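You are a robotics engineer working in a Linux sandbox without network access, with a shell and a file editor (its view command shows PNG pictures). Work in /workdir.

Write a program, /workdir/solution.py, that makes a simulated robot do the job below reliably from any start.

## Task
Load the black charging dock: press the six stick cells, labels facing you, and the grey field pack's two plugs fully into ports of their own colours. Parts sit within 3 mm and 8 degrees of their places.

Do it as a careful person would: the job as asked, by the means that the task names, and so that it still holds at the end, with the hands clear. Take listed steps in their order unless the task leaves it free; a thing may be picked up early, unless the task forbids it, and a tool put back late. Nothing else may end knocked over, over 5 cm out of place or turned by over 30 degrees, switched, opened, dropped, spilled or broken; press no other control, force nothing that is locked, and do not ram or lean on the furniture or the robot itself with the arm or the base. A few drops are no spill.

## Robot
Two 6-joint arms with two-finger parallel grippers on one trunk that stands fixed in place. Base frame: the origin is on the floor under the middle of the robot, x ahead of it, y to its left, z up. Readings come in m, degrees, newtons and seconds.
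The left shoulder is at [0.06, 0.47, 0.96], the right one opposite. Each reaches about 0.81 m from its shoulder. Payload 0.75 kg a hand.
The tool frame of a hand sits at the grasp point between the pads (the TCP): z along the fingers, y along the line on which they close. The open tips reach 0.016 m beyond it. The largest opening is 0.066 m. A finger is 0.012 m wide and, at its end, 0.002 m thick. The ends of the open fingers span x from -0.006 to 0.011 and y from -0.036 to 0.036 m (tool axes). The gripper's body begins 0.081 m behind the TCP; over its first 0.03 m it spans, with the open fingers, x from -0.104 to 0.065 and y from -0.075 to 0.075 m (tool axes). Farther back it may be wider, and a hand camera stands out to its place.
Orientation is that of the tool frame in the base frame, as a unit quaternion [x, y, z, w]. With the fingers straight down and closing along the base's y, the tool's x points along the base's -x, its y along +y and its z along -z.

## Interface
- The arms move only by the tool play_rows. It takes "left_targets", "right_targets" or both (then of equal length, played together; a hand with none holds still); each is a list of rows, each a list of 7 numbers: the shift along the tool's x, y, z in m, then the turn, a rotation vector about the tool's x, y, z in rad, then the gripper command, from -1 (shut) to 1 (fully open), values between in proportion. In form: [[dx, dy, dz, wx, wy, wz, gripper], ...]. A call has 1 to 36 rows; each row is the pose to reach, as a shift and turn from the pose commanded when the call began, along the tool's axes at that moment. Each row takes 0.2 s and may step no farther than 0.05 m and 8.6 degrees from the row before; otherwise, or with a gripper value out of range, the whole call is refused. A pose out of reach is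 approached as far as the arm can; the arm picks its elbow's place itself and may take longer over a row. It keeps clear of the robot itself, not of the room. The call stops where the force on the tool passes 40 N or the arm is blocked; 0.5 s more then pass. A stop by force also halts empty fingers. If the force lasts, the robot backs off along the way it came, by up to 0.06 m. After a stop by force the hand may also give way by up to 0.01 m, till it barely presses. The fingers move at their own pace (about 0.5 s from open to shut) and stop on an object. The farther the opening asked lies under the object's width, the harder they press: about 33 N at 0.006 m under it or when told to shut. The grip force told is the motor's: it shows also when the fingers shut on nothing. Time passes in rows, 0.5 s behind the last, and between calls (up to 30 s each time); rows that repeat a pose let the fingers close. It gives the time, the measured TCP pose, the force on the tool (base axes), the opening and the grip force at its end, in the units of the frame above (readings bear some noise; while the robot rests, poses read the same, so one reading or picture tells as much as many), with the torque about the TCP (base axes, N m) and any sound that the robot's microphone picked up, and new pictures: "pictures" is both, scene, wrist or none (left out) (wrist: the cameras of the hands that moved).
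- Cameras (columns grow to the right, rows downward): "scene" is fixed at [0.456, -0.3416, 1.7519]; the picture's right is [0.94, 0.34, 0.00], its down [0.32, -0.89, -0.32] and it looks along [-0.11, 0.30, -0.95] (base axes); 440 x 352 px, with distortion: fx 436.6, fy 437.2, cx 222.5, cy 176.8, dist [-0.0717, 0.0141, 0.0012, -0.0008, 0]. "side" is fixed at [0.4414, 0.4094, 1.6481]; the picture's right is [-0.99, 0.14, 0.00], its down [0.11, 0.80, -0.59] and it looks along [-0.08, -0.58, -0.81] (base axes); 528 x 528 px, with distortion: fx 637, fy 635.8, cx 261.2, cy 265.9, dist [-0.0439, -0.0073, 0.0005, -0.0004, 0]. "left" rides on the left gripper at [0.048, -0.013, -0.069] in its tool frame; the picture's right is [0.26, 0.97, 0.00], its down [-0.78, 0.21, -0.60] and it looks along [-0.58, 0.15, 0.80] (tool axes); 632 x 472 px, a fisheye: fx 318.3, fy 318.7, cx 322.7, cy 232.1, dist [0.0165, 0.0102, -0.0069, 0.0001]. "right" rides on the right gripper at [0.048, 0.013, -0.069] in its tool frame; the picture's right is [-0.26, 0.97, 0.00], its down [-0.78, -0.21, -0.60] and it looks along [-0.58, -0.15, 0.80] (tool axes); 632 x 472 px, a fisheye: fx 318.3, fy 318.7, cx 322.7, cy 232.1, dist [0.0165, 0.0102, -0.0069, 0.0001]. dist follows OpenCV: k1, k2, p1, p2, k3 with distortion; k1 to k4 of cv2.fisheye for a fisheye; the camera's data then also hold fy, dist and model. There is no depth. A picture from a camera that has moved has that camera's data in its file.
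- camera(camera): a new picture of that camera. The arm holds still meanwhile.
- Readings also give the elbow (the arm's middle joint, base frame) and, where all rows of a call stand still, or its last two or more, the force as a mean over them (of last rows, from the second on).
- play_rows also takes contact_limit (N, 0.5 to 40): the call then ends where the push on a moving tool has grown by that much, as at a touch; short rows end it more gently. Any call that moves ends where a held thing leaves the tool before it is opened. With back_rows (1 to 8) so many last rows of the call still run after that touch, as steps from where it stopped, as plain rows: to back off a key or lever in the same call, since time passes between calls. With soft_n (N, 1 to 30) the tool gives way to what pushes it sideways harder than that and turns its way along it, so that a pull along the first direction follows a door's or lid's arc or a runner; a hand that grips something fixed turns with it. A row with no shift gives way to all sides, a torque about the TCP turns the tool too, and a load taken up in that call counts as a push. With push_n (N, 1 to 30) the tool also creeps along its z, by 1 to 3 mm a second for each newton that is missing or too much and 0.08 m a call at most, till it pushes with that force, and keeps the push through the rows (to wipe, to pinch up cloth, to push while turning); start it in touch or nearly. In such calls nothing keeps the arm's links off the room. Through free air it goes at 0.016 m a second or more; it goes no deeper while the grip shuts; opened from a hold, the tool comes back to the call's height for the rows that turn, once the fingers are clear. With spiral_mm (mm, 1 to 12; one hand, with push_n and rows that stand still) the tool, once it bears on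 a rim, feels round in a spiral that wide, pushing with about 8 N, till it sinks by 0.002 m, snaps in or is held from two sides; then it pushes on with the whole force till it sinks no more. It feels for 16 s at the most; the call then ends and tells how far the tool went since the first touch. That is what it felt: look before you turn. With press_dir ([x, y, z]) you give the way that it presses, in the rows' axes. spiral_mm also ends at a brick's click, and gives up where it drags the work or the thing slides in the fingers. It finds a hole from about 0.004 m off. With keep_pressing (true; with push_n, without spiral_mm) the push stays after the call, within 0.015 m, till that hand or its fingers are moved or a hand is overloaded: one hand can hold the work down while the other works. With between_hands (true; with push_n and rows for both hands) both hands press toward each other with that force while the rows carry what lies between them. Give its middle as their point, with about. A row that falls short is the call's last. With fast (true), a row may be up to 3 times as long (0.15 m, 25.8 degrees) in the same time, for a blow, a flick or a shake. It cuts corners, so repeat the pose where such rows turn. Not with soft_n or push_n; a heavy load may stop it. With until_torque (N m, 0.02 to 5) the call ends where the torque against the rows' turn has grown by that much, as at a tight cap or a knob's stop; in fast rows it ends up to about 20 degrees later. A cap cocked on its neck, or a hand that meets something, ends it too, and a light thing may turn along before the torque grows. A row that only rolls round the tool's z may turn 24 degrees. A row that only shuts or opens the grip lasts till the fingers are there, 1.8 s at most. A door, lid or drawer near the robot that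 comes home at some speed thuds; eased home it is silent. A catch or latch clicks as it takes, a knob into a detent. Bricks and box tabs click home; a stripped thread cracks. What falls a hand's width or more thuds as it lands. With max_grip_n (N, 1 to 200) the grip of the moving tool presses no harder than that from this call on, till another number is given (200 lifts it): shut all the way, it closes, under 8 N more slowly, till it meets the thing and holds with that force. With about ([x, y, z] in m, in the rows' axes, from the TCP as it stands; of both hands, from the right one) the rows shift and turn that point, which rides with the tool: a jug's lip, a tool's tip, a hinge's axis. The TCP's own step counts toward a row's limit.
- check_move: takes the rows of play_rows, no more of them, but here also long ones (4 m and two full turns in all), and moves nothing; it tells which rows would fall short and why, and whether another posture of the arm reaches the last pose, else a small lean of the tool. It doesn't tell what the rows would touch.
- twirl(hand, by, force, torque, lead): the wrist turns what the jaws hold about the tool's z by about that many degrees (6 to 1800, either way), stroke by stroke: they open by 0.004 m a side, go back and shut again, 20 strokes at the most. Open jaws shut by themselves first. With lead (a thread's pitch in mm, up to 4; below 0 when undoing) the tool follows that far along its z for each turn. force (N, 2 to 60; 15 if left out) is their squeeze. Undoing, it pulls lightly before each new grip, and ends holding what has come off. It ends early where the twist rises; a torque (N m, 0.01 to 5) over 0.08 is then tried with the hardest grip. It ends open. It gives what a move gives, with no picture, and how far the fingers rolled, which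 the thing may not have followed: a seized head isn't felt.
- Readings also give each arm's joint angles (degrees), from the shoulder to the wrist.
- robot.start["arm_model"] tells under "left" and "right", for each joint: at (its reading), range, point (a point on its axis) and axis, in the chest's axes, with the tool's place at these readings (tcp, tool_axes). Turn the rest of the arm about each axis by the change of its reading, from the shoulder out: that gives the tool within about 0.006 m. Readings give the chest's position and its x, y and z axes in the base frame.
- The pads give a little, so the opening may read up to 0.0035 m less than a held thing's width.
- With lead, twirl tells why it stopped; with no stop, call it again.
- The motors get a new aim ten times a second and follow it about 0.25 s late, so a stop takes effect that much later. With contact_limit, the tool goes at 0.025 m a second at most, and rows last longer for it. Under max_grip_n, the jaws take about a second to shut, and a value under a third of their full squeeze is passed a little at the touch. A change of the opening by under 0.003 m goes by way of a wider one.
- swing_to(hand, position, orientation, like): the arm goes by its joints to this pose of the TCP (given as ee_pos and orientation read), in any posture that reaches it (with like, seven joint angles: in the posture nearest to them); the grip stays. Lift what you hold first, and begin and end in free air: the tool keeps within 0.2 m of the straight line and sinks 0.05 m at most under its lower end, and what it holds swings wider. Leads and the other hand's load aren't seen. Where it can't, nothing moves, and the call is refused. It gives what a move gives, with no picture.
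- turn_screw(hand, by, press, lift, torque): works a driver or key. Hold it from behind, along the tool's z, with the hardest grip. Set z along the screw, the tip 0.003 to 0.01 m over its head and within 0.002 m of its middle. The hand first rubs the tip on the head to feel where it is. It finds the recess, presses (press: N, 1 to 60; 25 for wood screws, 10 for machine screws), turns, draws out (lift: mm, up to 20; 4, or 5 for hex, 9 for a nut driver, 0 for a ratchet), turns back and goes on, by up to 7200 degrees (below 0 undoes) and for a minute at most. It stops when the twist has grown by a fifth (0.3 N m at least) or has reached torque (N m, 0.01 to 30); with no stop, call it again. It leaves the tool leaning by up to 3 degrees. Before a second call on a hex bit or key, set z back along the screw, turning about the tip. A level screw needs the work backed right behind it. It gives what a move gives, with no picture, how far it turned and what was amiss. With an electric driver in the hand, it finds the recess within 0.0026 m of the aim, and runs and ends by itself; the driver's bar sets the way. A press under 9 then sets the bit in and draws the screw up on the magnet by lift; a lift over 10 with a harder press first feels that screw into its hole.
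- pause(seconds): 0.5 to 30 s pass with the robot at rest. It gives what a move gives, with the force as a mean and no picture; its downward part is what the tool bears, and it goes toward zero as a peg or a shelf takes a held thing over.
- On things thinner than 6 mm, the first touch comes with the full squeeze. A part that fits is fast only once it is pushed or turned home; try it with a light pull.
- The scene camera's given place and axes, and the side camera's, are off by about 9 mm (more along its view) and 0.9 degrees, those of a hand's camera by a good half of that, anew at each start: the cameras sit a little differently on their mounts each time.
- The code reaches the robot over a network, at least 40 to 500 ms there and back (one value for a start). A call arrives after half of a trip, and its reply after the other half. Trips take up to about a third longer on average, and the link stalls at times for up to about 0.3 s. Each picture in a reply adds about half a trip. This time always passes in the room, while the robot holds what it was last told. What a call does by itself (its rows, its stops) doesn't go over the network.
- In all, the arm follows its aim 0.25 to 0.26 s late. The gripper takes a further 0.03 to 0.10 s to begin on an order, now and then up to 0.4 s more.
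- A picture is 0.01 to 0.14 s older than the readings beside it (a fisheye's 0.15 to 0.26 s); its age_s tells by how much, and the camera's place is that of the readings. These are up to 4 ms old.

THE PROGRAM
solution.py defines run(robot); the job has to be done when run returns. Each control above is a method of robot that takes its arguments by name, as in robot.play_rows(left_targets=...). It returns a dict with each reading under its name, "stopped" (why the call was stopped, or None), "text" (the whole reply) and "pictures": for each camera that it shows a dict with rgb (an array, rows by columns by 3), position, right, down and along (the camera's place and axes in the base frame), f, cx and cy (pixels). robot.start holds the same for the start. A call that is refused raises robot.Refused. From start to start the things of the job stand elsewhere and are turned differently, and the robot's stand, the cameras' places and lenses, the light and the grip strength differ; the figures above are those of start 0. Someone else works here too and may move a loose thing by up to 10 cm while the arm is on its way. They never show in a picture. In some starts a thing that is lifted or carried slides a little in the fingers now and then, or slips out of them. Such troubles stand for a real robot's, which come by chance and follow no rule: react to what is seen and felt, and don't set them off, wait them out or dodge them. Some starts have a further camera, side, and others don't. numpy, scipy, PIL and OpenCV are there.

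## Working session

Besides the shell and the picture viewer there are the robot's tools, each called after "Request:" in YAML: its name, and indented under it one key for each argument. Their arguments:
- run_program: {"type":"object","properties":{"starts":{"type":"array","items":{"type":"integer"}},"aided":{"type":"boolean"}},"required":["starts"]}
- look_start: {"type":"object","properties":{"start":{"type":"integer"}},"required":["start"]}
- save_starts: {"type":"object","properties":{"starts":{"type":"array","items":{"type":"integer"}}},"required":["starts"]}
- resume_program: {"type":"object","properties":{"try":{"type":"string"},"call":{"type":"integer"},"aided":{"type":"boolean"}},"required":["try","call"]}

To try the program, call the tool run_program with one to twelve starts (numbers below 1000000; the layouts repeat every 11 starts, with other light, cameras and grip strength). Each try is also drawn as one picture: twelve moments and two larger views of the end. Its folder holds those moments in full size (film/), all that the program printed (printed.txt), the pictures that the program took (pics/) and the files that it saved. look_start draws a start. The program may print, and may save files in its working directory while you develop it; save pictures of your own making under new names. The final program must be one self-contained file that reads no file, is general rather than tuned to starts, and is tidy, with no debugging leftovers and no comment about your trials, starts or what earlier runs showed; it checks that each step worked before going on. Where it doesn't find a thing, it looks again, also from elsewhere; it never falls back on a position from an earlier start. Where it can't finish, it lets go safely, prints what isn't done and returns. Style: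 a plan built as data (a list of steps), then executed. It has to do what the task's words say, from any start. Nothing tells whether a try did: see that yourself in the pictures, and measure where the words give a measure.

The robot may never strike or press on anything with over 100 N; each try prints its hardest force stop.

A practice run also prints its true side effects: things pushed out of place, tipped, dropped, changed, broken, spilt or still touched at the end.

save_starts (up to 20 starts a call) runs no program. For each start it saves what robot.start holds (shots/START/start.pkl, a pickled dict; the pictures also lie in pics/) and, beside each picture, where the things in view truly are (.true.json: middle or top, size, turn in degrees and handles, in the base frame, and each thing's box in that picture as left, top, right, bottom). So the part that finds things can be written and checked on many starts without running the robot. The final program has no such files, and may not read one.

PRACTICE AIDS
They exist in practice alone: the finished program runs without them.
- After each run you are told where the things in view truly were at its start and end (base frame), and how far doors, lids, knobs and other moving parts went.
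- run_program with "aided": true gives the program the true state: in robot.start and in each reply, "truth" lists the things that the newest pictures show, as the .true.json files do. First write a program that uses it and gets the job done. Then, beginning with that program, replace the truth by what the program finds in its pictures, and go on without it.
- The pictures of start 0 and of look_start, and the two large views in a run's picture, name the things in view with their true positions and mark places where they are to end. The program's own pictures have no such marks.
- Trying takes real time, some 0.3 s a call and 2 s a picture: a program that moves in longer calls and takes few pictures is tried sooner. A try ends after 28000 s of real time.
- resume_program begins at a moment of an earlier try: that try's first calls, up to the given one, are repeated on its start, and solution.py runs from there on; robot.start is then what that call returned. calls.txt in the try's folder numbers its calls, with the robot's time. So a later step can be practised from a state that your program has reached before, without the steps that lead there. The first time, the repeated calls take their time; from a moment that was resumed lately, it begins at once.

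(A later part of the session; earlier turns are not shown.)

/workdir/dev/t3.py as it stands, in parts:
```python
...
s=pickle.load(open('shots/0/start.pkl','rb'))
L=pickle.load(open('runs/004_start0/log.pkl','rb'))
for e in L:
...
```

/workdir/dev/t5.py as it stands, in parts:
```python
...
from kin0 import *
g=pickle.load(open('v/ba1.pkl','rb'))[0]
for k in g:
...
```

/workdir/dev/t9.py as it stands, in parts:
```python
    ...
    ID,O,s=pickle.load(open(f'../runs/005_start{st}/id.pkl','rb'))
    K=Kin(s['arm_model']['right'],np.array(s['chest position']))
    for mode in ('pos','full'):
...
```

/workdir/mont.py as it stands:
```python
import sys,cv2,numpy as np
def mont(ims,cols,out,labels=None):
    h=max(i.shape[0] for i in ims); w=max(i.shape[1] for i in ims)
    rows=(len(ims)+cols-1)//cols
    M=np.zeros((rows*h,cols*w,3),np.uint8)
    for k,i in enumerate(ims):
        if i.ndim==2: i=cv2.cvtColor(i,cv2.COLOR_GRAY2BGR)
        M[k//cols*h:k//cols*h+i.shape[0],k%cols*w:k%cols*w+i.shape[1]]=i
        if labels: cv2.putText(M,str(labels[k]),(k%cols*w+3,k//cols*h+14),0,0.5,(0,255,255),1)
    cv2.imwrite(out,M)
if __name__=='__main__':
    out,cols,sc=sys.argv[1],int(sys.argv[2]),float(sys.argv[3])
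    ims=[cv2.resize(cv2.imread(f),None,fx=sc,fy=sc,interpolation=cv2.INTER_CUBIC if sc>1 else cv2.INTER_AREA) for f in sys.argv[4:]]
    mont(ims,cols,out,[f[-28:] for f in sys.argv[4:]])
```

```bash
cd /workdir; df -h . | tail -1; ls runs/005_start2 runs/005_start2/pics | head -30; head -5 runs/005_start2/calls.txt | cut -c1-300
mkdir -p src; cat > src/s0_geometry.py <<'E'
"""Load the charging dock: six stick cells, then the field pack's two plugs.

Lengths are in millimetres.  The bench frame lies on the table under the dock's first port,
with y along the row of ports and z up.  A part's frame lies at the end of its nose, with z
along the part, y across its width and x through its thickness; a cell's label faces -x.
"""
import heapq
import itertools
from collections import namedtuple

import cv2
import numpy as np
from scipy.spatial import cKDTree
from scipy.spatial.transform import Rotation


class Setback(Exception):
    """A step did not work out."""


# ---------------------------------------------------------------- geometry

X, Y, Z = np.eye(3)


def frame(rotation=np.eye(3), place=(0, 0, 0)):
    pose = np.eye(4)
    pose[:3, :3], pose[:3, 3] = rotation, place
    return pose


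def shift(x, y, z):
    return frame(place=(x, y, z))


def twist(vector):
    """The pose made of a rotation vector and a shift."""
    return frame(cv2.Rodrigues(np.array(vector[:3], float))[0], vector[3:])


def untwist(pose):
    return np.r_[Rotation.from_matrix(pose[:3, :3]).as_rotvec(), pose[:3, 3]]


def spin(axis, degrees):
    return twist(np.r_[np.multiply(axis, np.radians(degrees)), 0, 0, 0])


def level(x, y, z, yaw):
    return twist((0, 0, yaw, x, y, z))


def tilted(heading, tilt):
    """A tool that points down, raised by tilt toward heading, with its camera on the low side."""
    return spin(Z, heading) @ spin(Y, 180 - tilt)


def inverse(pose):
    return frame(pose[:3, :3].T, -pose[:3, 3] @ pose[:3, :3])


def carry(pose, points):
    return np.asarray(points) @ pose[:3, :3].T + pose[:3, 3]


def unit(vectors):
    return vectors / (np.linalg.norm(vectors, axis=-1, keepdims=True) + 1e-12)


def nearest_rotation(matrix):
    u, _, vt = np.linalg.svd(matrix)
    return u @ vt


def lean_of(pose):
    return np.degrees(np.arccos(np.clip(pose[2, 2], -1, 1)))


def heading_of(pose):
    return np.degrees(np.arctan2(pose[1, 0] - pose[0, 1], pose[0, 0] + pose[1, 1]))


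def grid(*axes):
    return np.stack(np.meshgrid(*axes, indexing='ij'), -1).reshape(-1, len(axes))


def span(low, high, step):
    return np.linspace(low, high, max(2, int(np.ceil((high - low) / step)) + 1))


class Box(namedtuple('Box', 'pose low high')):
    def moved(self, pose):
        return Box(pose @ self.pose, self.low, self.high)

    def grown(self, margin):
        return Box(self.pose, np.subtract(self.low, margin), np.add(self.high, margin))

    def distance(self, points):
        local = carry(inverse(self.pose), points)
        out = np.maximum(self.low - local, local - self.high)
        return np.linalg.norm(np.maximum(out, 0), axis=1) + np.minimum(out.max(1), 0)

    def hides(self, eye, points):
        start, ends = carry(inverse(self.pose), eye), carry(inverse(self.pose), points)
        rays = ends - start + 1e-9
        a, b = (self.low - start) / rays, (self.high - start) / rays
        enter, leave = np.minimum(a, b).max(1), np.maximum(a, b).min(1)
        return (enter < leave) & (enter < 1) & (leave > 0)

    def skin(self, step):
        points = grid(*[span(a, b, step) for a, b in zip(self.low, self.high)])
        outer = (np.isclose(points, self.low) | np.isclose(points, self.high)).any(1)
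        return carry(self.pose, points[outer])


def block(low, high):
    return Box(np.eye(4), np.array(low, float), np.array(high, float))
E
cat > src/s1_vision.py <<'E'


# ---------------------------------------------------------------- pictures and edge fitting

# An edge sample holds its point, tangent, outward direction, tone (the weights of red, green,
# blue and their maximum that are higher inside; all zero for any change of colour), two
# normals that must both face the camera, and the least cosine for the first of them.
POINT, TANGENT, OUTWARD, TONE = slice(0, 3), slice(3, 6), slice(6, 9), slice(9, 13)
FIRST, SECOND, SLANT = slice(13, 16), slice(16, 19), 19

ANY = np.zeros(4)
LIGHT = np.array([0.33, 0.34, 0.33, 0])
VIVID = np.array([0, 0, 0, 1.0])
WOOD = np.array([1.5, 0.8, -2.6, 0])
YELLOW = np.array([0.6, 0.6, -1.2, 0])
HUE = {'red': np.array([1.2, -1.2, 0, 0]), 'blue': np.array([-1.2, 0, 1.2, 0])}


def edge(a, b, outward, tone, step, trim, first, second, slant):
    a, b = np.array(a, float), np.array(b, float)
    length = np.linalg.norm(b - a)
    if length < 2 * trim:
        return np.zeros((0, 20))
    along = span(trim, length - trim, step)
    rest = np.r_[unit(b - a), outward, tone, first, second, slant]
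    return np.c_[a + np.outer(along, unit(b - a)), np.tile(rest, (len(along), 1))]


def marking(corners, normal, tone, step, trim):
    """The edges of a flat patch, its corners counter-clockwise about its normal."""
    corners = np.array(corners, float)
    return np.vstack([edge(a, b, unit(np.cross(b - a, normal)), tone, step, trim, normal, normal, 0.15)
                      for a, b in zip(corners, np.roll(corners, -1, 0))])


def ridge(a, b, one, other, tone, step, trim):
    """The edge between two faces, wherever it shows as an outline."""
    return np.vstack([edge(a, b, unit(one + other), tone, step, trim, near, -far, 0.0)
                      for near, far in ((one, other), (other, one))])


def outline(thickness, width, z=0.0, bevel=0.0, key=None):
    """A level rectangle with bevelled corners; key is the bevel at its -y end."""
    x, y, key = thickness / 2, width / 2, bevel if key is None else key
    corners = [(x, y - bevel), (x - bevel, y), (bevel - x, y), (-x, y - bevel),
               (-x, key - y), (key - x, -y), (x - key, -y), (x, key - y)]
    return np.array([(*c, z) for c, d in zip(corners, corners[1:] + corners[:1]) if c != d])


def prism(base, height, tone, step, trim, parts=('sides', 'top', 'bottom')):
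    """The outline edges of an upright prism."""
    ends = np.roll(base, -1, 0)
    normals = unit(np.cross(ends - base, Z))
    found = []
    for a, b, normal, before in zip(base, ends, normals, np.roll(normals, 1, 0)):
        if 'sides' in parts:
            found.append(ridge(a, a + height * Z, normal, before, tone, step, trim))
        if 'top' in parts:
            found.append(ridge(a + height * Z, b + height * Z, normal, Z, tone, step, trim))
        if 'bottom' in parts:
            found.append(ridge(a, b, normal, -Z, tone, step, trim))
    return np.vstack(found)


def moved_edges(pose, edges):
    edges = edges.copy()
    edges[:, POINT] = carry(pose, edges[:, POINT])
    for part in (TANGENT, OUTWARD, FIRST, SECOND):
        edges[:, part] = edges[:, part] @ pose[:3, :3].T
    return edges


def sample(image, pixels):
    flat = np.asarray(pixels, np.float32).reshape(-1, 2)
    padded = np.zeros((-(-max(len(flat), 1) // 1024) * 1024, 2), np.float32)
    padded[:len(flat)] = flat
    values = cv2.remap(image, padded.reshape(-1, 1024, 2), None, cv2.INTER_LINEAR,
                       borderMode=cv2.BORDER_REPLICATE)
    return values.reshape(len(padded), -1)[:len(flat)].reshape(*np.shape(pixels)[:-1], *image.shape[2:])


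def contrast(inside, outside, tones):
    """How strongly pairs of colours differ in the way that the tones expect."""
    step = inside - outside
    signed = (step * tones).sum(-1)
    return np.where(tones.any(-1), signed, np.linalg.norm(step[..., :3], axis=-1) * 0.6)


class View:
    """A picture with its lens, the camera's pose and a mask of what the hand hides."""

    def __init__(self, picture):
        rgb = picture['rgb'].astype(np.float32)
        self.image = np.dstack([rgb, rgb.max(2)])
        self.lens = {key: value for key, value in picture.items() if key != 'rgb'}
        axes = np.array([picture['right'], picture['down'], picture['along']], float).T
        self.pose = frame(nearest_rotation(axes), np.array(picture['position']) * 1000)
        self.rim = np.ones(rgb.shape[:2], np.uint8)
        self.rim[4:-4, 4:-4] = 0
        if picture.get('model') == 'fisheye':
            rows, columns = np.indices(self.rim.shape)
            self.rim[np.hypot(columns - picture['cx'], rows - picture['cy']) > 1.09 * picture['f']] = 1
        self.mask = self.rim.copy()

    def pixels(self, points):
        """Where points given in the camera's frame show."""
        lens = self.lens
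        k = lens.get('dist', np.zeros(5))
        x, y, z = np.moveaxis(points, -1, 0)
        if lens.get('model') == 'fisheye':
            radius = np.hypot(x, y) + 1e-9
            angle = np.minimum(np.arctan2(radius, z), 1.5)
            s = angle ** 2
            gain = angle * (1 + s * (k[0] + s * (k[1] + s * (k[2] + s * k[3])))) / radius
            u, v = x * gain, y * gain
        else:
            x, y = np.clip(np.array([x, y]) / np.maximum(z, 1), -1.2, 1.2)
            s = x * x + y * y
            gain = 1 + s * (k[0] + s * (k[1] + s * k[4]))
            u = x * gain + 2 * k[2] * x * y + k[3] * (s + 2 * x * x)
            v = y * gain + k[2] * (s + 2 * y * y) + 2 * k[3] * x * y
        return np.stack([lens['f'] * u + lens['cx'], lens.get('fy', lens['f']) * v + lens['cy']], -1)

    def project(self, points):
        return self.pixels(carry(inverse(self.pose), points))

    def shows(self, pixels):
        return sample(self.mask, pixels) == 0

    def cover(self, points):
        """Mask the hull of points given in the camera's frame."""
        hull = cv2.convexHull(np.round(self.pixels(points)).astype(np.int32))
        cv2.fillConvexPoly(self.mask, hull, 1)
        cv2.polylines(self.mask, [hull], True, 1, 5)

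    def visible(self, edges, pose):
        """The edges that show with their frame at pose in the camera's, their pixels and normals."""
        seen = moved_edges(pose, edges)
        points = seen[:, POINT]
        pixels, back = self.pixels(points), unit(-points)
        tangents = self.pixels(points + 0.1 * seen[:, TANGENT]) - pixels
        normals = unit(tangents[:, ::-1] * (1, -1))
        outward = self.pixels(points + 0.1 * seen[:, OUTWARD]) - pixels
        normals *= np.sign((normals * outward).sum(1))[:, None]
        keep = (((back * seen[:, FIRST]).sum(1) > seen[:, SLANT]) & ((back * seen[:, SECOND]).sum(1) > 0)
                & self.shows(pixels))
        return edges[keep], pixels[keep], normals[keep]

    def match(self, edges, pose, radius):
        """Seek each visible edge across itself: points, pixels found, normals, and the number sought."""
        edges, pixels, normals = self.visible(edges, pose)
        offsets = np.arange(-radius - 1, radius + 1.01, 0.5)
        lines = pixels[:, None] + offsets[:, None] * normals[:, None]
        sideways = (normals[:, ::-1] * (1, -1))[:, None]
        profiles = sum(sample(self.image, lines + k * sideways) for k in (-1, 0, 1)) / 3
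        slopes = contrast(profiles[:, :-2], profiles[:, 2:], edges[:, None, TONE])
        slopes /= profiles[..., 3].max(1, keepdims=True) + 15
        peaks = (slopes[:, 1:-1] >= slopes[:, :-2]) & (slopes[:, 1:-1] >= slopes[:, 2:])
        worth = np.minimum(slopes[:, 1:-1], 0.25) * peaks * np.exp(-0.5 * (offsets[2:-2] / (radius + 0.5)) ** 2)
        rows, best = np.arange(len(edges)), worth.argmax(1) + 1
        a, b, c = (slopes[rows, best + k] for k in (-1, 0, 1))
        good = peaks[rows, best - 1] & (b > 0.045)
        found = offsets[best + 1] + 0.25 * (a - c) / np.minimum(a - 2 * b + c, -1e-6)
        return edges[good, POINT], (pixels + found[:, None] * normals)[good], normals[good], len(edges)


# A target ties edges to a view; place(x) is the pose of their frame in the camera's for the state x.
Target = namedtuple('Target', 'view edges place')
Fit = namedtuple('Fit', 'state spread hits sought')


def slopes_of(function, x, spread):
    """The derivative of a function along the columns of spread."""
    here = function(x)
    return here, np.stack([(function(x + 0.01 * column) - here) * 100 for column in spread.T], -1)


def search(targets, x, spread, scale, count=1, budget=6000):
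    """The states near x, within about three spreads, at which the edges agree best with the views."""
    seen = []
    for view, edges, place in targets:
        edges, _, normals = view.visible(edges, place(x))
        thin = slice(None, None, 1 + len(edges) // 150)
        seen.append((view, edges[thin], normals[thin], place))
    if not sum(len(edges) for _, edges, _, _ in seen):
        return [x]
    pixels, slopes = slopes_of(lambda y: np.vstack([view.pixels(carry(place(y), edges[:, POINT]))
                                                    for view, edges, _, place in seen]), x, spread)
    _, sizes, ways = np.linalg.svd(slopes.reshape(-1, spread.shape[1]) / np.sqrt(len(pixels)), full_matrices=False)
    step = 0.8 * scale
    while np.prod(2 * (3 * sizes // step) + 1) > budget:
        step *= 1.1
    trials = grid(*[np.arange(-n, n + 1) * step / (size + 1e-9)
                    for size, n in zip(sizes[:6], 3 * sizes // step)]) @ ways[:6]
    scores, first = -0.1 * (trials ** 2).sum(1), 0
    for view, edges, normals, _ in seen:
        image = cv2.GaussianBlur(view.image, (0, 0), 0.5 * max(scale, step))
        spots = pixels[first:first + len(edges)] + np.moveaxis(slopes[first:first + len(edges)] @ trials.T, -1, 0)
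        inside, outside = (sample(image, spots + k * max(scale, step) * normals) for k in (-0.8, 0.8))
        brightness = np.maximum(inside[..., 3], outside[..., 3]) + 15
        scores += np.clip(contrast(inside, outside, edges[:, TONE]) / brightness, -0.3, 0.5).sum(1)
        first += len(edges)
    chosen = []
    for _ in range(min(count, len(trials))):
        chosen.append(trials[scores.argmax()])
        scores[np.linalg.norm((trials - chosen[-1]) @ ways.T * sizes, axis=1) < 2.1 * step] = -np.inf
    return [x + spread @ trial for trial in chosen]


def fit(targets, mean, spread, start, radii=(5, 3, 2, 2)):
    """Fit a state to the edges, given its prior mean and the root of its covariance."""
    own = np.linalg.lstsq(spread, start - mean, rcond=None)[0]
    identity = np.eye(len(own))
    for radius in radii:
        matches = [view.match(edges, place(mean + spread @ own), radius) for view, edges, place in targets]

        def misses(x):
            return np.concatenate([((view.pixels(carry(place(x), points)) - found) * normals).sum(1)
                                   for (view, _, place), (points, found, normals, _) in zip(targets, matches)])

        miss, slopes = slopes_of(misses, mean + spread @ own, spread)
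        for _ in range(5):
            weights = 0.3 / ((0.22 * radius) ** 2 + miss ** 2)
            normal = slopes.T @ (slopes * weights[:, None]) + identity
            change = -np.linalg.solve(normal, slopes.T @ (weights * miss) + own)
            own, miss = own + change, miss + slopes @ change
    close = np.split(np.abs(misses(mean + spread @ own)) < 0.9, np.cumsum([len(m[0]) for m in matches])[:-1])
    return Fit(mean + spread @ own, spread @ np.linalg.cholesky(np.linalg.inv(normal)),
               np.array([c.sum() for c in close]), np.array([m[3] for m in matches]))


def track(targets, mean, spread, start=None, scale=2.5, count=3, roam=None):
    """Search, then fit from the best few places and keep the fit that most edges agree with."""
    start = mean if start is None else start
    starts = [start] + search(targets, start, spread if roam is None else roam, scale, count)
    return max((fit(targets, mean, spread, x) for x in starts), key=lambda result: result.hits.sum())


def tints(image):
    """How red, blue, yellow, woody and bright each pixel is, from 0 to 1."""
    red, green, blue, top = np.moveaxis(image, -1, 0)
    total = top + 12
    return {'red': np.clip(((red - np.maximum(green, blue)) / total - 0.2) / 0.2, 0, 1),
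            'blue': np.clip(((blue - 0.7 * red - 0.3 * green) / total - 0.22) / 0.2, 0, 1),
            'yellow': np.clip(((np.minimum(red, 1.2 * green) - blue) / total - 0.42) / 0.15, 0, 1),
            'wood': np.clip(((np.minimum(red, 1.25 * green) - blue) / total - 0.15) / 0.12, 0, 1),
            'bright': np.clip(top / np.percentile(top, 80) * 2.5 - 0.9, 0, 1)}


def find(view, probes, centre, reach, lifts, step=2.5):
    """Where a level pattern of (point, tint, weight) probes fits a view best: score, x, y, z, yaw."""
    maps = tints(view.image)
    maps['coloured'] = np.maximum(maps['red'], maps['blue'])
    border = int(max(np.hypot(*point[:2]) for point, _, _ in probes) / step) + 2
    xs, ys = (c + step * np.arange(-int(r / step) - border, int(r / step) + border + 1)
              for c, r in zip(centre, reach))
    size = len(xs) - 2 * border, len(ys) - 2 * border
    best = (-np.inf,)
    for lift in lifts:
        layers = {}
        for z, tint in {(point[2], tint) for point, tint, _ in probes}:
            pixels = view.project(grid(xs, ys, [centre[2] + lift + z])).reshape(len(xs), len(ys), 2)
            layers[z, tint] = np.where(view.shows(pixels), sample(maps[tint], pixels), np.float32(0.3))
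        for yaw in np.radians(np.arange(-30, 31, 2)):
            score = np.zeros(size, np.float32)
            spots = carry(level(0, 0, 0, yaw), [point for point, _, _ in probes])
            for (i, j, _), (point, tint, weight) in zip(border + np.round(spots / step).astype(int), probes):
                score += weight * layers[point[2], tint][i:i + size[0], j:j + size[1]]
            score = cv2.GaussianBlur(score, (0, 0), 0.8)
            i, j = np.unravel_index(score.argmax(), size)
            best = max(best, (score[i, j], xs[i + border], ys[j + border], centre[2] + lift, yaw))
    return best[0] / sum(weight for _, _, weight in probes if weight > 0), np.array(best[1:])
E
```

```text
/dev/vda        252G  1.9G   80G   3% /
runs/005_start2:
calls.txt
film
film.png
id.pkl
log.pkl
pics
printed.txt
solution.py

runs/005_start2/pics:
000_left.json
000_left.png
000_right.json
000_right.png
000_scene.json
000_scene.png
000_side.json
000_side.png
159_right.json
159_right.png
161_right.json
161_right.png
163_right.json
163_right.png
165_right.json
165_right.png
168_right.json
168_right.png
170_right.json
1 1.5 s swing_to
2 2.8 s swing_to
3 5.6 s play_rows
4 6.5 s play_rows
5 7.4 s play_rows
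```

```bash
cd /workdir; cat > src/s2_shapes.py <<'E'


# ---------------------------------------------------------------- shapes of the things

DECK = 23.3                     # height of the dock's and of the rack's top
PORT_PITCH, SLOT_PITCH = 24.0, 32.0
POWER_Y, BALANCE_Y = 150.0, 180.0
SOCKET_HEIGHT = 14.0
SLOT_FLOOR = 4.0
DOCK = block((-31.8, -15.3, 0), (19.2, 194.6, DECK))
SOCKET = block((-4.2, POWER_Y - 8, DECK), (4.2, POWER_Y + 8, DECK + SOCKET_HEIGHT))
RACK = block((-16, -18, 0), (16, 245.5, DECK))
CELL = block((-3.3, -5.8, 0), (3.3, 5.8, 68))
G = dict(ct=6.5, cw=11.5, bev=0.7, top=68., tip=7., collar=13., tw=7., tt=4., lw=8.6, l0=26., l1=63., kt=6.5, kw=11.5,
         sy=150., sw=16., st=8.4, sh=14., sk=2.5, sx=0.)


def footprint(box):
    (x0, y0, _), (x1, y1, _) = box.low, box.high
    return np.array([(x1, y0, 0), (x1, y1, 0), (x0, y1, 0), (x0, y0, 0)])


def dock_edges():
    found = [prism(footprint(DOCK), DECK, -LIGHT, 9, 7, ('top', 'bottom')),
             prism(outline(G['st'], G['sw'], DECK, 0, G['sk']) + (G['sx'], G['sy'], 0), G['sh'], YELLOW, 4, 1.2)]
    ports = [(i * PORT_PITCH, (16.4, 19.3), (4.7, 7.9)) for i in range(6)] + [(BALANCE_Y, (16.6, 19.8), (4.6, 10.7))]
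    for y, pad, hole in ports:
        found += [marking(outline(*pad, DECK) + y * Y, Z, VIVID, 4, 3.3),
                  marking(outline(*hole, DECK) + y * Y, Z, -VIVID, 4, 1.7)]
    return np.vstack(found)


def rack_edges():
    return np.vstack([prism(footprint(RACK), DECK, WOOD, 9, 4, ('top', 'bottom')),
                      marking(outline(6.9, 14.1, DECK) + 196 * Y, Z, -LIGHT, 4, 1.7),
                      marking(outline(4.5, 10.5, DECK) + 230 * Y, Z, -LIGHT, 4, 1.7)])


def cell_edges(colour):
    face, w = -G['ct'] / 2, G['lw'] / 2
    label = [(face, w, G['l0']), (face, -w, G['l0']), (face, -w, G['l1']), (face, w, G['l1'])]
    rim = outline(G['kt'], G['kw'], G['collar'])
    seam = [edge(a, b, -Z, HUE[colour], 1.5, 1.5, *[unit(np.cross(b - a, Z))] * 2, 0.2)
            for a, b in zip(rim, np.roll(rim, -1, 0))]
    return np.vstack([marking(label, -X, np.array([0, 1.0, 0, 0]), 2, 1.2), *seam,
                      prism(outline(G['ct'], G['cw'], G['collar'], G['bev']), G['top'] - G['collar'], ANY, 3, 1.5, ('sides', 'top')),
                      prism(outline(G['kt'], G['kw'], G['tip']), G['collar'] - G['tip'], -LIGHT, 1.5, 1.2, ('sides', 'bottom')),
                      prism(outline(G['tt'], G['tw']), G['tip'] - 2, ANY, 1.5, 1.0, ('sides', 'bottom'))])


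def dock_probes():
    ports = [i * PORT_PITCH for i in range(6)]
    return ([((x, y, DECK), 'coloured', 1.0) for x in (-5.5, 5.5) for y in ports]
            + [((x, y, DECK), 'bright', -0.4) for x in (-29, 15) for y in range(0, 181, 30)]
            + [((0, y, DECK), 'coloured', -1.0) for y in (-24, 138, BALANCE_Y)]
            + [((x, BALANCE_Y, DECK), 'bright', 1.0) for x in (-5.5, 5.5)]
            + [((0, POWER_Y, DECK + 8), 'yellow', 1.0)])


def rack_probes():
    return ([((0, i * SLOT_PITCH, z), 'coloured', 1.0) for i in range(6) for z in (27, 69)]
            + [((0, i * SLOT_PITCH, 69), 'coloured', -1.0) for i in (-1, 6)]
            + [((x, y, DECK), 'wood', 0.25) for x in (-12, 12) for y in range(-12, 241, 36)]
            + [((x, y, DECK), 'coloured', -0.2) for x in (-12, 12) for y in (208, 240)])


# The hand, in the tool's frame.  A finger is given by sections: z, least and greatest x, and
# the distances of its inner and outer side from the grip's face.
FINGER = np.array([(16, -1.2, 8.3, 0, 3), (-20, -13.7, 15.8, 3, 17.5), (-40, -20.6, 22, 5, 35), (-81, -30, 30, 5, 40)])
PALM = [block((-104, -75, -111), (65, 75, -81)), block((30, -30, -90), (65, 30, -52)), block((-70, -50, -240), (45, 50, -111))]
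PALM_POINTS = np.vstack([box.skin(step) for box, step in zip(PALM, (6.5, 6.5, 20))])


def finger_points(width, side, step):
    depths = span(FINGER[-1, 0], FINGER[0, 0], step)
    sections = np.array([np.interp(depths, FINGER[::-1, 0], FINGER[::-1, k]) for k in range(1, 5)]).T
    return np.vstack([block((x0, width / 2 + y0, z), (x1, width / 2 + y1, z)).skin(step if z > -30 else 2 * step)
                      for z, (x0, x1, y0, y1) in zip(depths, sections)]) * (1, side, 1)


def finger_edges(width):
    found = []
    for side in (-1, 1):
        for a, b, outward in (((8.3, 0, 16), (-1.2, 0, 16), Z), ((-1.2, 0, 16), (-20.6, 5.1, -40), -X),
                              ((8.3, 3, 16), (15.8, 17.5, -20), X + 0.3 * Y)):
            a, b = (np.add((a, b), width / 2 * Y)) * (1, side, 1)
            found.append(edge(a, b, outward * (1, side, 1), -LIGHT, 2.5, 2, -Z, -Z, 0.0))
    return np.vstack(found)


def hand_camera(name):
    """The pose of a hand's camera in its tool's frame, as built."""
    s = 1 if name == 'left' else -1
    axes = [(0.256 * s, 0.9667, 0), (-0.776, 0.2056 * s, -0.5964), (-0.5765, 0.1527 * s, 0.8027)]
    return frame(nearest_rotation(np.array(axes).T), (47.65, -12.6 * s, -69.5))
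E
cat > dev/lib.py <<'E'
import sys,glob,pickle,json,os
sys.path.insert(0,'/workdir')
from mont import mont
def _src(upto=99):
    return [f for f in sorted(glob.glob('/workdir/src/s*.py'))]
for _f in _src(): exec(compile(open(_f).read(),_f,'exec'))
np.set_printoptions(precision=2,suppress=True,linewidth=200)
def bgr(v): return np.ascontiguousarray(np.clip(v.image[...,2::-1],0,255).astype(np.uint8))
def overlay(view,items,sc=1,crop=None,gamma=1.0,mask=False):
    im=bgr(view)
    if gamma!=1: im=(255*(im/255.)**gamma).astype(np.uint8)
    x0,y0,x1,y1=crop or (0,0,im.shape[1],im.shape[0])
    if mask: cv2.drawContours(im,cv2.findContours(view.mask,cv2.RETR_LIST,1)[0],-1,(255,0,255),1)
    im=cv2.getRectSubPix(im,(x1-x0,y1-y0),((x0+x1-1)/2,(y0+y1-1)/2))
    im=cv2.resize(im,None,fx=sc,fy=sc,interpolation=cv2.INTER_CUBIC)
    for k,(edges,pose) in enumerate(items):
        _,px,_=view.visible(edges,pose)
        for p in px: cv2.circle(im,tuple(np.round((p-(x0,y0)+.5)*sc-.5).astype(int)),1 if sc>1.5 else 0,((0,255,0),(255,0,255),(0,255,255))[k%3],-1)
    return im
def around(view,P,r):
    c=view.pixels(P); return (int(c[0]-r),int(c[1]-r),int(c[0]+r),int(c[1]+r))
E
cat > dev/m1.py <<'E'
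exec(open('/workdir/dev/lib.py').read())
g,out=pickle.load(open('v/ba1.pkl','rb'))
A=pickle.load(open('runs/004_start0/log.pkl','rb'))
ORG=np.array([435+136,-190+14,868.])
def mk(e):
    v=View(e['pic']); w=e['read'][e['hand']+'_width']*1e3
    for s in(-1,1): v.cover(carry(inverse(hand_camera(e['hand'])),finger_points(w,s,8)))
    return v
def bundle(V,keys,edges_of,radii,prior=3.):
    for r in radii:
        x0=np.array([G[k] for k in keys]); n=len(keys)
        E=[edges_of(v) for v in V]; dE=[]
        for k in keys:
            G[k]+=1e-4; dE.append([(edges_of(v)[:,:3]-e[:,:3])/1e-4 if len(edges_of(v))==len(e) else 0*e[:,:3] for v,e in zip(V,E)]); G[k]-=1e-4
        N=n+6*len(V); H=np.zeros((N,N)); b=np.zeros(N); es=[]
        for j,v in enumerate(V):
            view,T=v[0],v[1]; P,f,nn,_=view.match(E[j],T,r); idx=[np.where((E[j][:,:3]==p).all(1))[0][0] for p in P]
            res=lambda P,T:((view.pixels(carry(T,P))-f)*nn).sum(1)
            e=res(P,T); J=np.zeros((len(e),N))
            for i in range(n): J[:,i]=(res(P+dE[i][j][idx]*.01,T)-e)/.01
            for i in range(6): J[:,n+6*j+i]=(res(P,T@twist(np.eye(6)[i]*1e-5))-e)/1e-5
            W=1/((.2*r)**2+e*e); H+=J.T@(J*W[:,None]); b+=J.T@(W*e); es.append(e)
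            sl=slice(n+6*j,n+6*j+6); H[sl,sl]+=np.diag(1/np.array([.03]*3+[2]*3)**2)
        H[:n,:n]+=np.eye(n)*prior
        d=-np.linalg.solve(H,b)
        for i,k in enumerate(keys): G[k]+=d[i]
        for j,v in enumerate(V): v[1]=v[1]@twist(d[n+6*j:n+6*j+6])
    print('med',np.median(np.abs(np.concatenate(es))),{k:round(float(G[k]),2) for k in keys})
if __name__=='__main__':
    V=[]
    for e,R,t in out:
        if 'pic' in e and e['tag'] in 'f g h i r s t w'.split() and any(np.array_equal(e['pic']['rgb'],a['pic']['rgb']) for a in A):
            V.append([mk(e),inverse(frame(R,t*1e3-ORG)),e['tag']])
    print([v[2] for v in V])
    bundle(V,'sy sw st sh sk sx'.split(),lambda v:dock_edges(),[8]*6+[5]*5+[3]*5+[2]*5)
    mont([overlay(v[0],[(dock_edges(),v[1])],4,around(v[0],carry(v[1],(0,150,30)),55)) for v in V[:8]],4,'v/a.png')
E
python3 dev/m1.py
```

```text
['f', 'g', 'h', 'i', 'r', 's', 't', 'w']
med 0.16220626991867054 {'sy': 149.59, 'sw': 15.79, 'st': 8.27, 'sh': 8.15, 'sk': 2.55, 'sx': -0.1}
```

View /workdir/v/a.png

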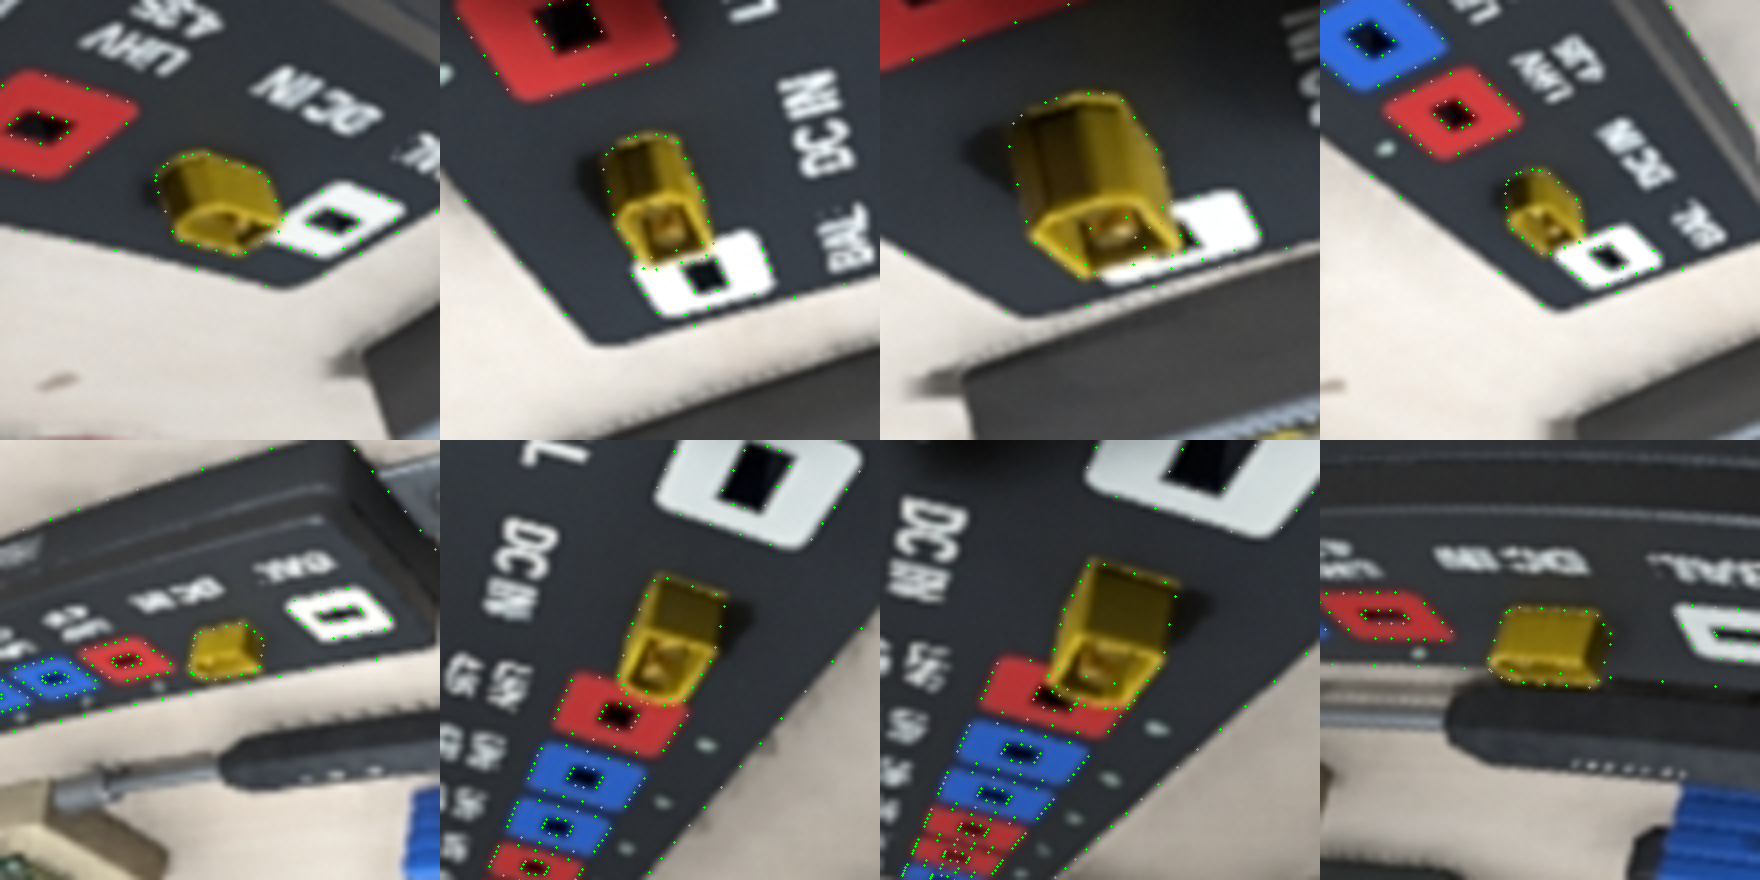

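```bash
cd /workdir; python3 - <<'E'
import re
s=open('src/s2_shapes.py').read()
s=s.replace("sy=150., sw=16., st=8.4, sh=14., sk=2.5, sx=0.","sy=149.8, sw=15.8, st=8.3, sh=8.1, sk=2.55, sx=0.").replace("SOCKET_HEIGHT = 14.0","SOCKET_HEIGHT = 8.0")
open('src/s2_shapes.py','w').write(s)
E
cat > dev/m2.py <<'E'
exec(open('/workdir/dev/m1.py').read().split("if __name__")[0])
T={e['tag']:e for e in A}
cam={e['tag']:frame(R,t*1e3-ORG) for e,R,t in out if any(np.array_equal(e['pic']['rgb'],a['pic']['rgb']) for a in A)}
def rd(e): return View(e['pic']).pose
corr=cam['k']@inverse(rd(T['k']))
v=View(T['l']['pic']); C=corr@v.pose
S=np.diag([.03]*3+[2]*3)
slot=lambda i,yaw: shift(-136,-14+32*i,4)@spin(Z,yaw)
f=track([Target(v,cell_edges('red')[cell_edges('red')[:,2]>21],lambda x:inverse(C@twist(x))@slot(0,0)),Target(v,cell_edges('blue')[cell_edges('blue')[:,2]>21],lambda x:inverse(C@twist(x))@slot(2,0))],np.zeros(6),S)
print(f.state,f.hits,f.sought); C=C@twist(f.state)
V=[]
for t in 'nop':
    w=View(T[t]['pic']); P0=inverse(C)@slot(0,0)
    f=track([Target(w,cell_edges('red'),lambda x:P0@shift(0,0,45)@twist(x)@shift(0,0,-45))],np.zeros(6),np.diag([.04]*3+[2]*3)); print(f.state,f.hits,f.sought)
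    V.append([w,P0@shift(0,0,45)@twist(f.state)@shift(0,0,-45),'red',0])
V+=[[v,inverse(C)@slot(0,0),'red',21],[v,inverse(C)@slot(2,0),'blue',21],[v,inverse(C)@slot(1,90),'blue',21],[v,inverse(C)@slot(3,180),'red',21]]
def eo(v): E=cell_edges(v[2]); return E[E[:,2]>=v[3]]
bundle(V,'ct bev top tip collar tw lw l0 l1 kw'.split(),eo,[9]*6+[5]*5+[3]*5+[2]*5,3)
for x in V[3:]: print(untwist(C@x[1]))
mont([overlay(x[0],[(eo(x),x[1])],3,(lambda c:(c[0]+60,c[1],c[2]-60,c[3]))(around(x[0],carry(x[1],(0,0,38)),130)),.6) for x in V[:5]],5,'v/a.png')
E
python3 dev/m2.py
```

```text
[ 0.    0.    0.   -0.21  0.38  0.24] [39 44] [86 86]
[ 0.03 -0.02 -0.05 -0.32  1.02  0.19] [82] [133]
[ 0.03 -0.04 -0.03 -0.94  1.1   0.18] [80] [133]
[ 0.03 -0.04 -0.04 -0.72  1.09  0.15] [87] [133]
med 0.1381735930231159 {'ct': 6.89, 'bev': 1.49, 'top': 69.0, 'tip': 7.0, 'collar': 14.71, 'tw': 7.13, 'lw': 9.18, 'l0': 20.84, 'l1': 62.45, 'kw': 11.69}
[   0.     -0.02   -0.03 -135.04  -13.92    3.06]
[  -0.03    0.05   -0.03 -139.56   48.07    3.03]
[   0.07    0.16    1.52 -138.95   17.35    4.24]
[   0.05    0.05   -3.12 -138.68   79.99    3.02]
```

View /workdir/v/a.png

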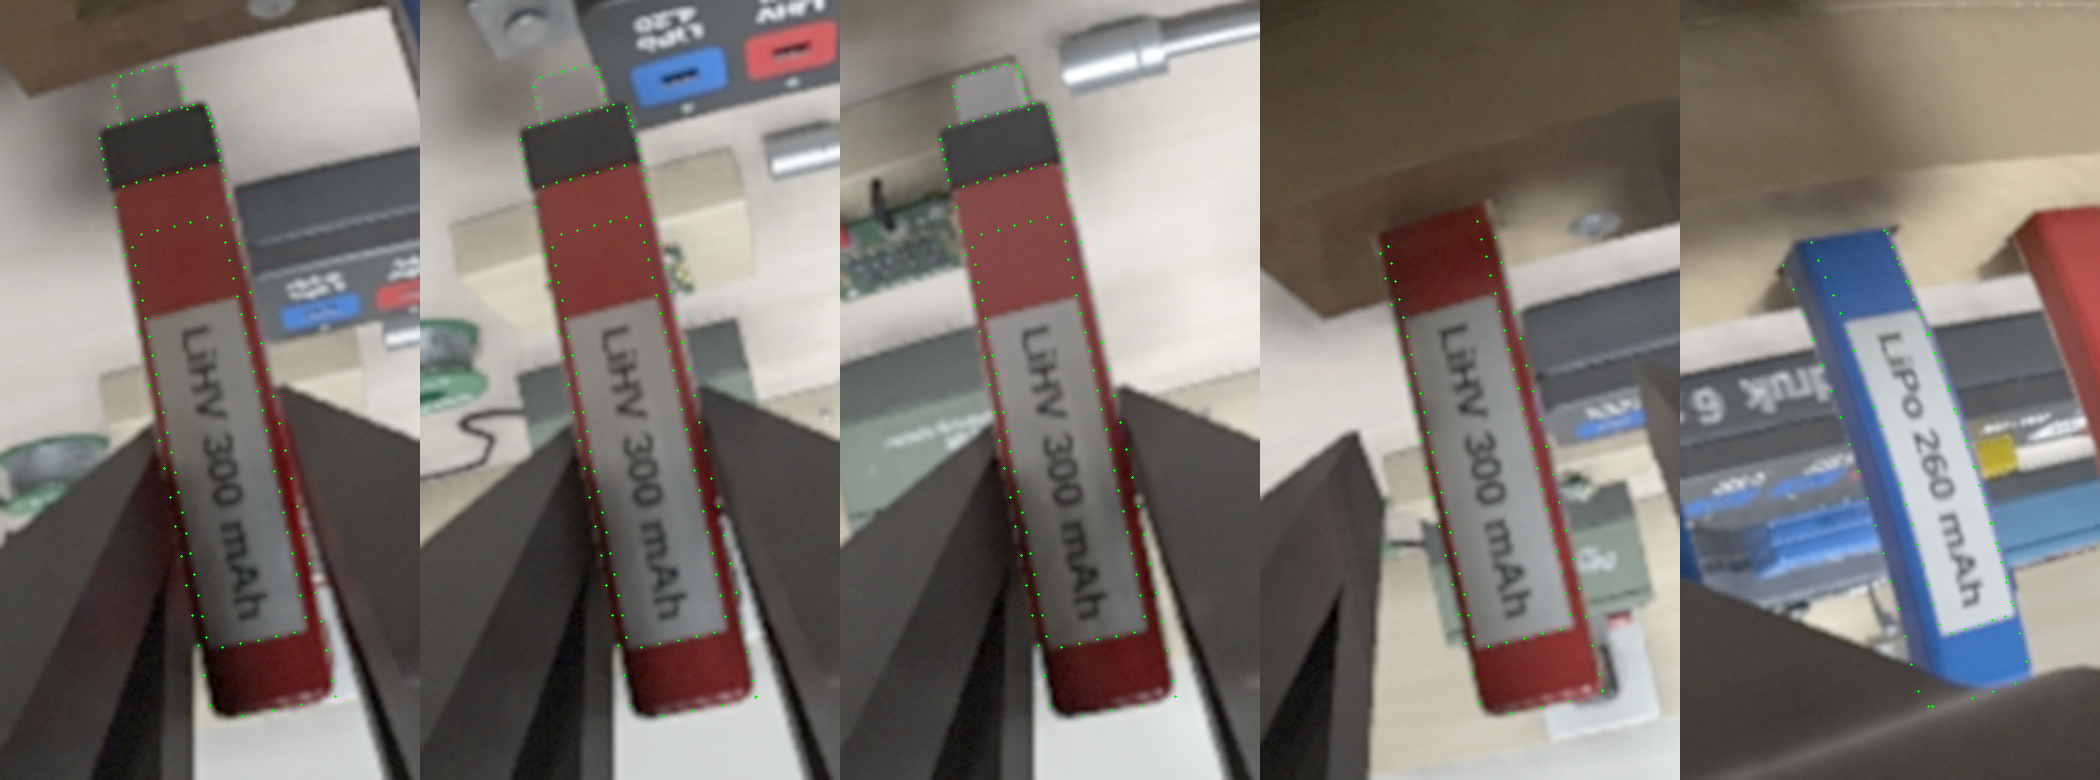

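```bash
cd /workdir; sed -i "s/collar=13., tw=7., tt=4., lw=8.6, l0=26., l1=63./collar=14.3, tw=7., tt=4., lw=9., l0=30., l1=61.5/; s/bev=0.7/bev=1.0/" src/s2_shapes.py; sed -i "s/'ct bev top tip collar tw lw l0 l1 kw'/'ct cw bev tip collar tw lw l0 l1 kw'/" dev/m2.py; python3 dev/m2.py
```

```text
[ 0.    0.01 -0.   -1.09  0.62  1.  ] [71 64] [80 80]
[ 0.02 -0.03 -0.02  0.44  0.88  0.22] [109] [127]
[ 0.02 -0.05 -0.01 -0.22  0.95  0.25] [106] [127]
[ 0.02 -0.05 -0.01 -0.12  0.95  0.22] [112] [127]
med 0.13226520518326507 {'ct': 7.23, 'cw': 11.31, 'bev': 1.47, 'tip': 7.0, 'collar': 14.53, 'tw': 6.99, 'lw': 9.05, 'l0': 29.62, 'l1': 61.52, 'kw': 11.49}
[   0.     -0.01   -0.01 -135.51  -13.98    4.05]
[  -0.01    0.01    0.01 -136.97   49.23    3.93]
[   0.04    0.11    1.55 -131.47   18.99    5.29]
[   0.04    0.04   -3.12 -138.68   79.98    3.82]
```

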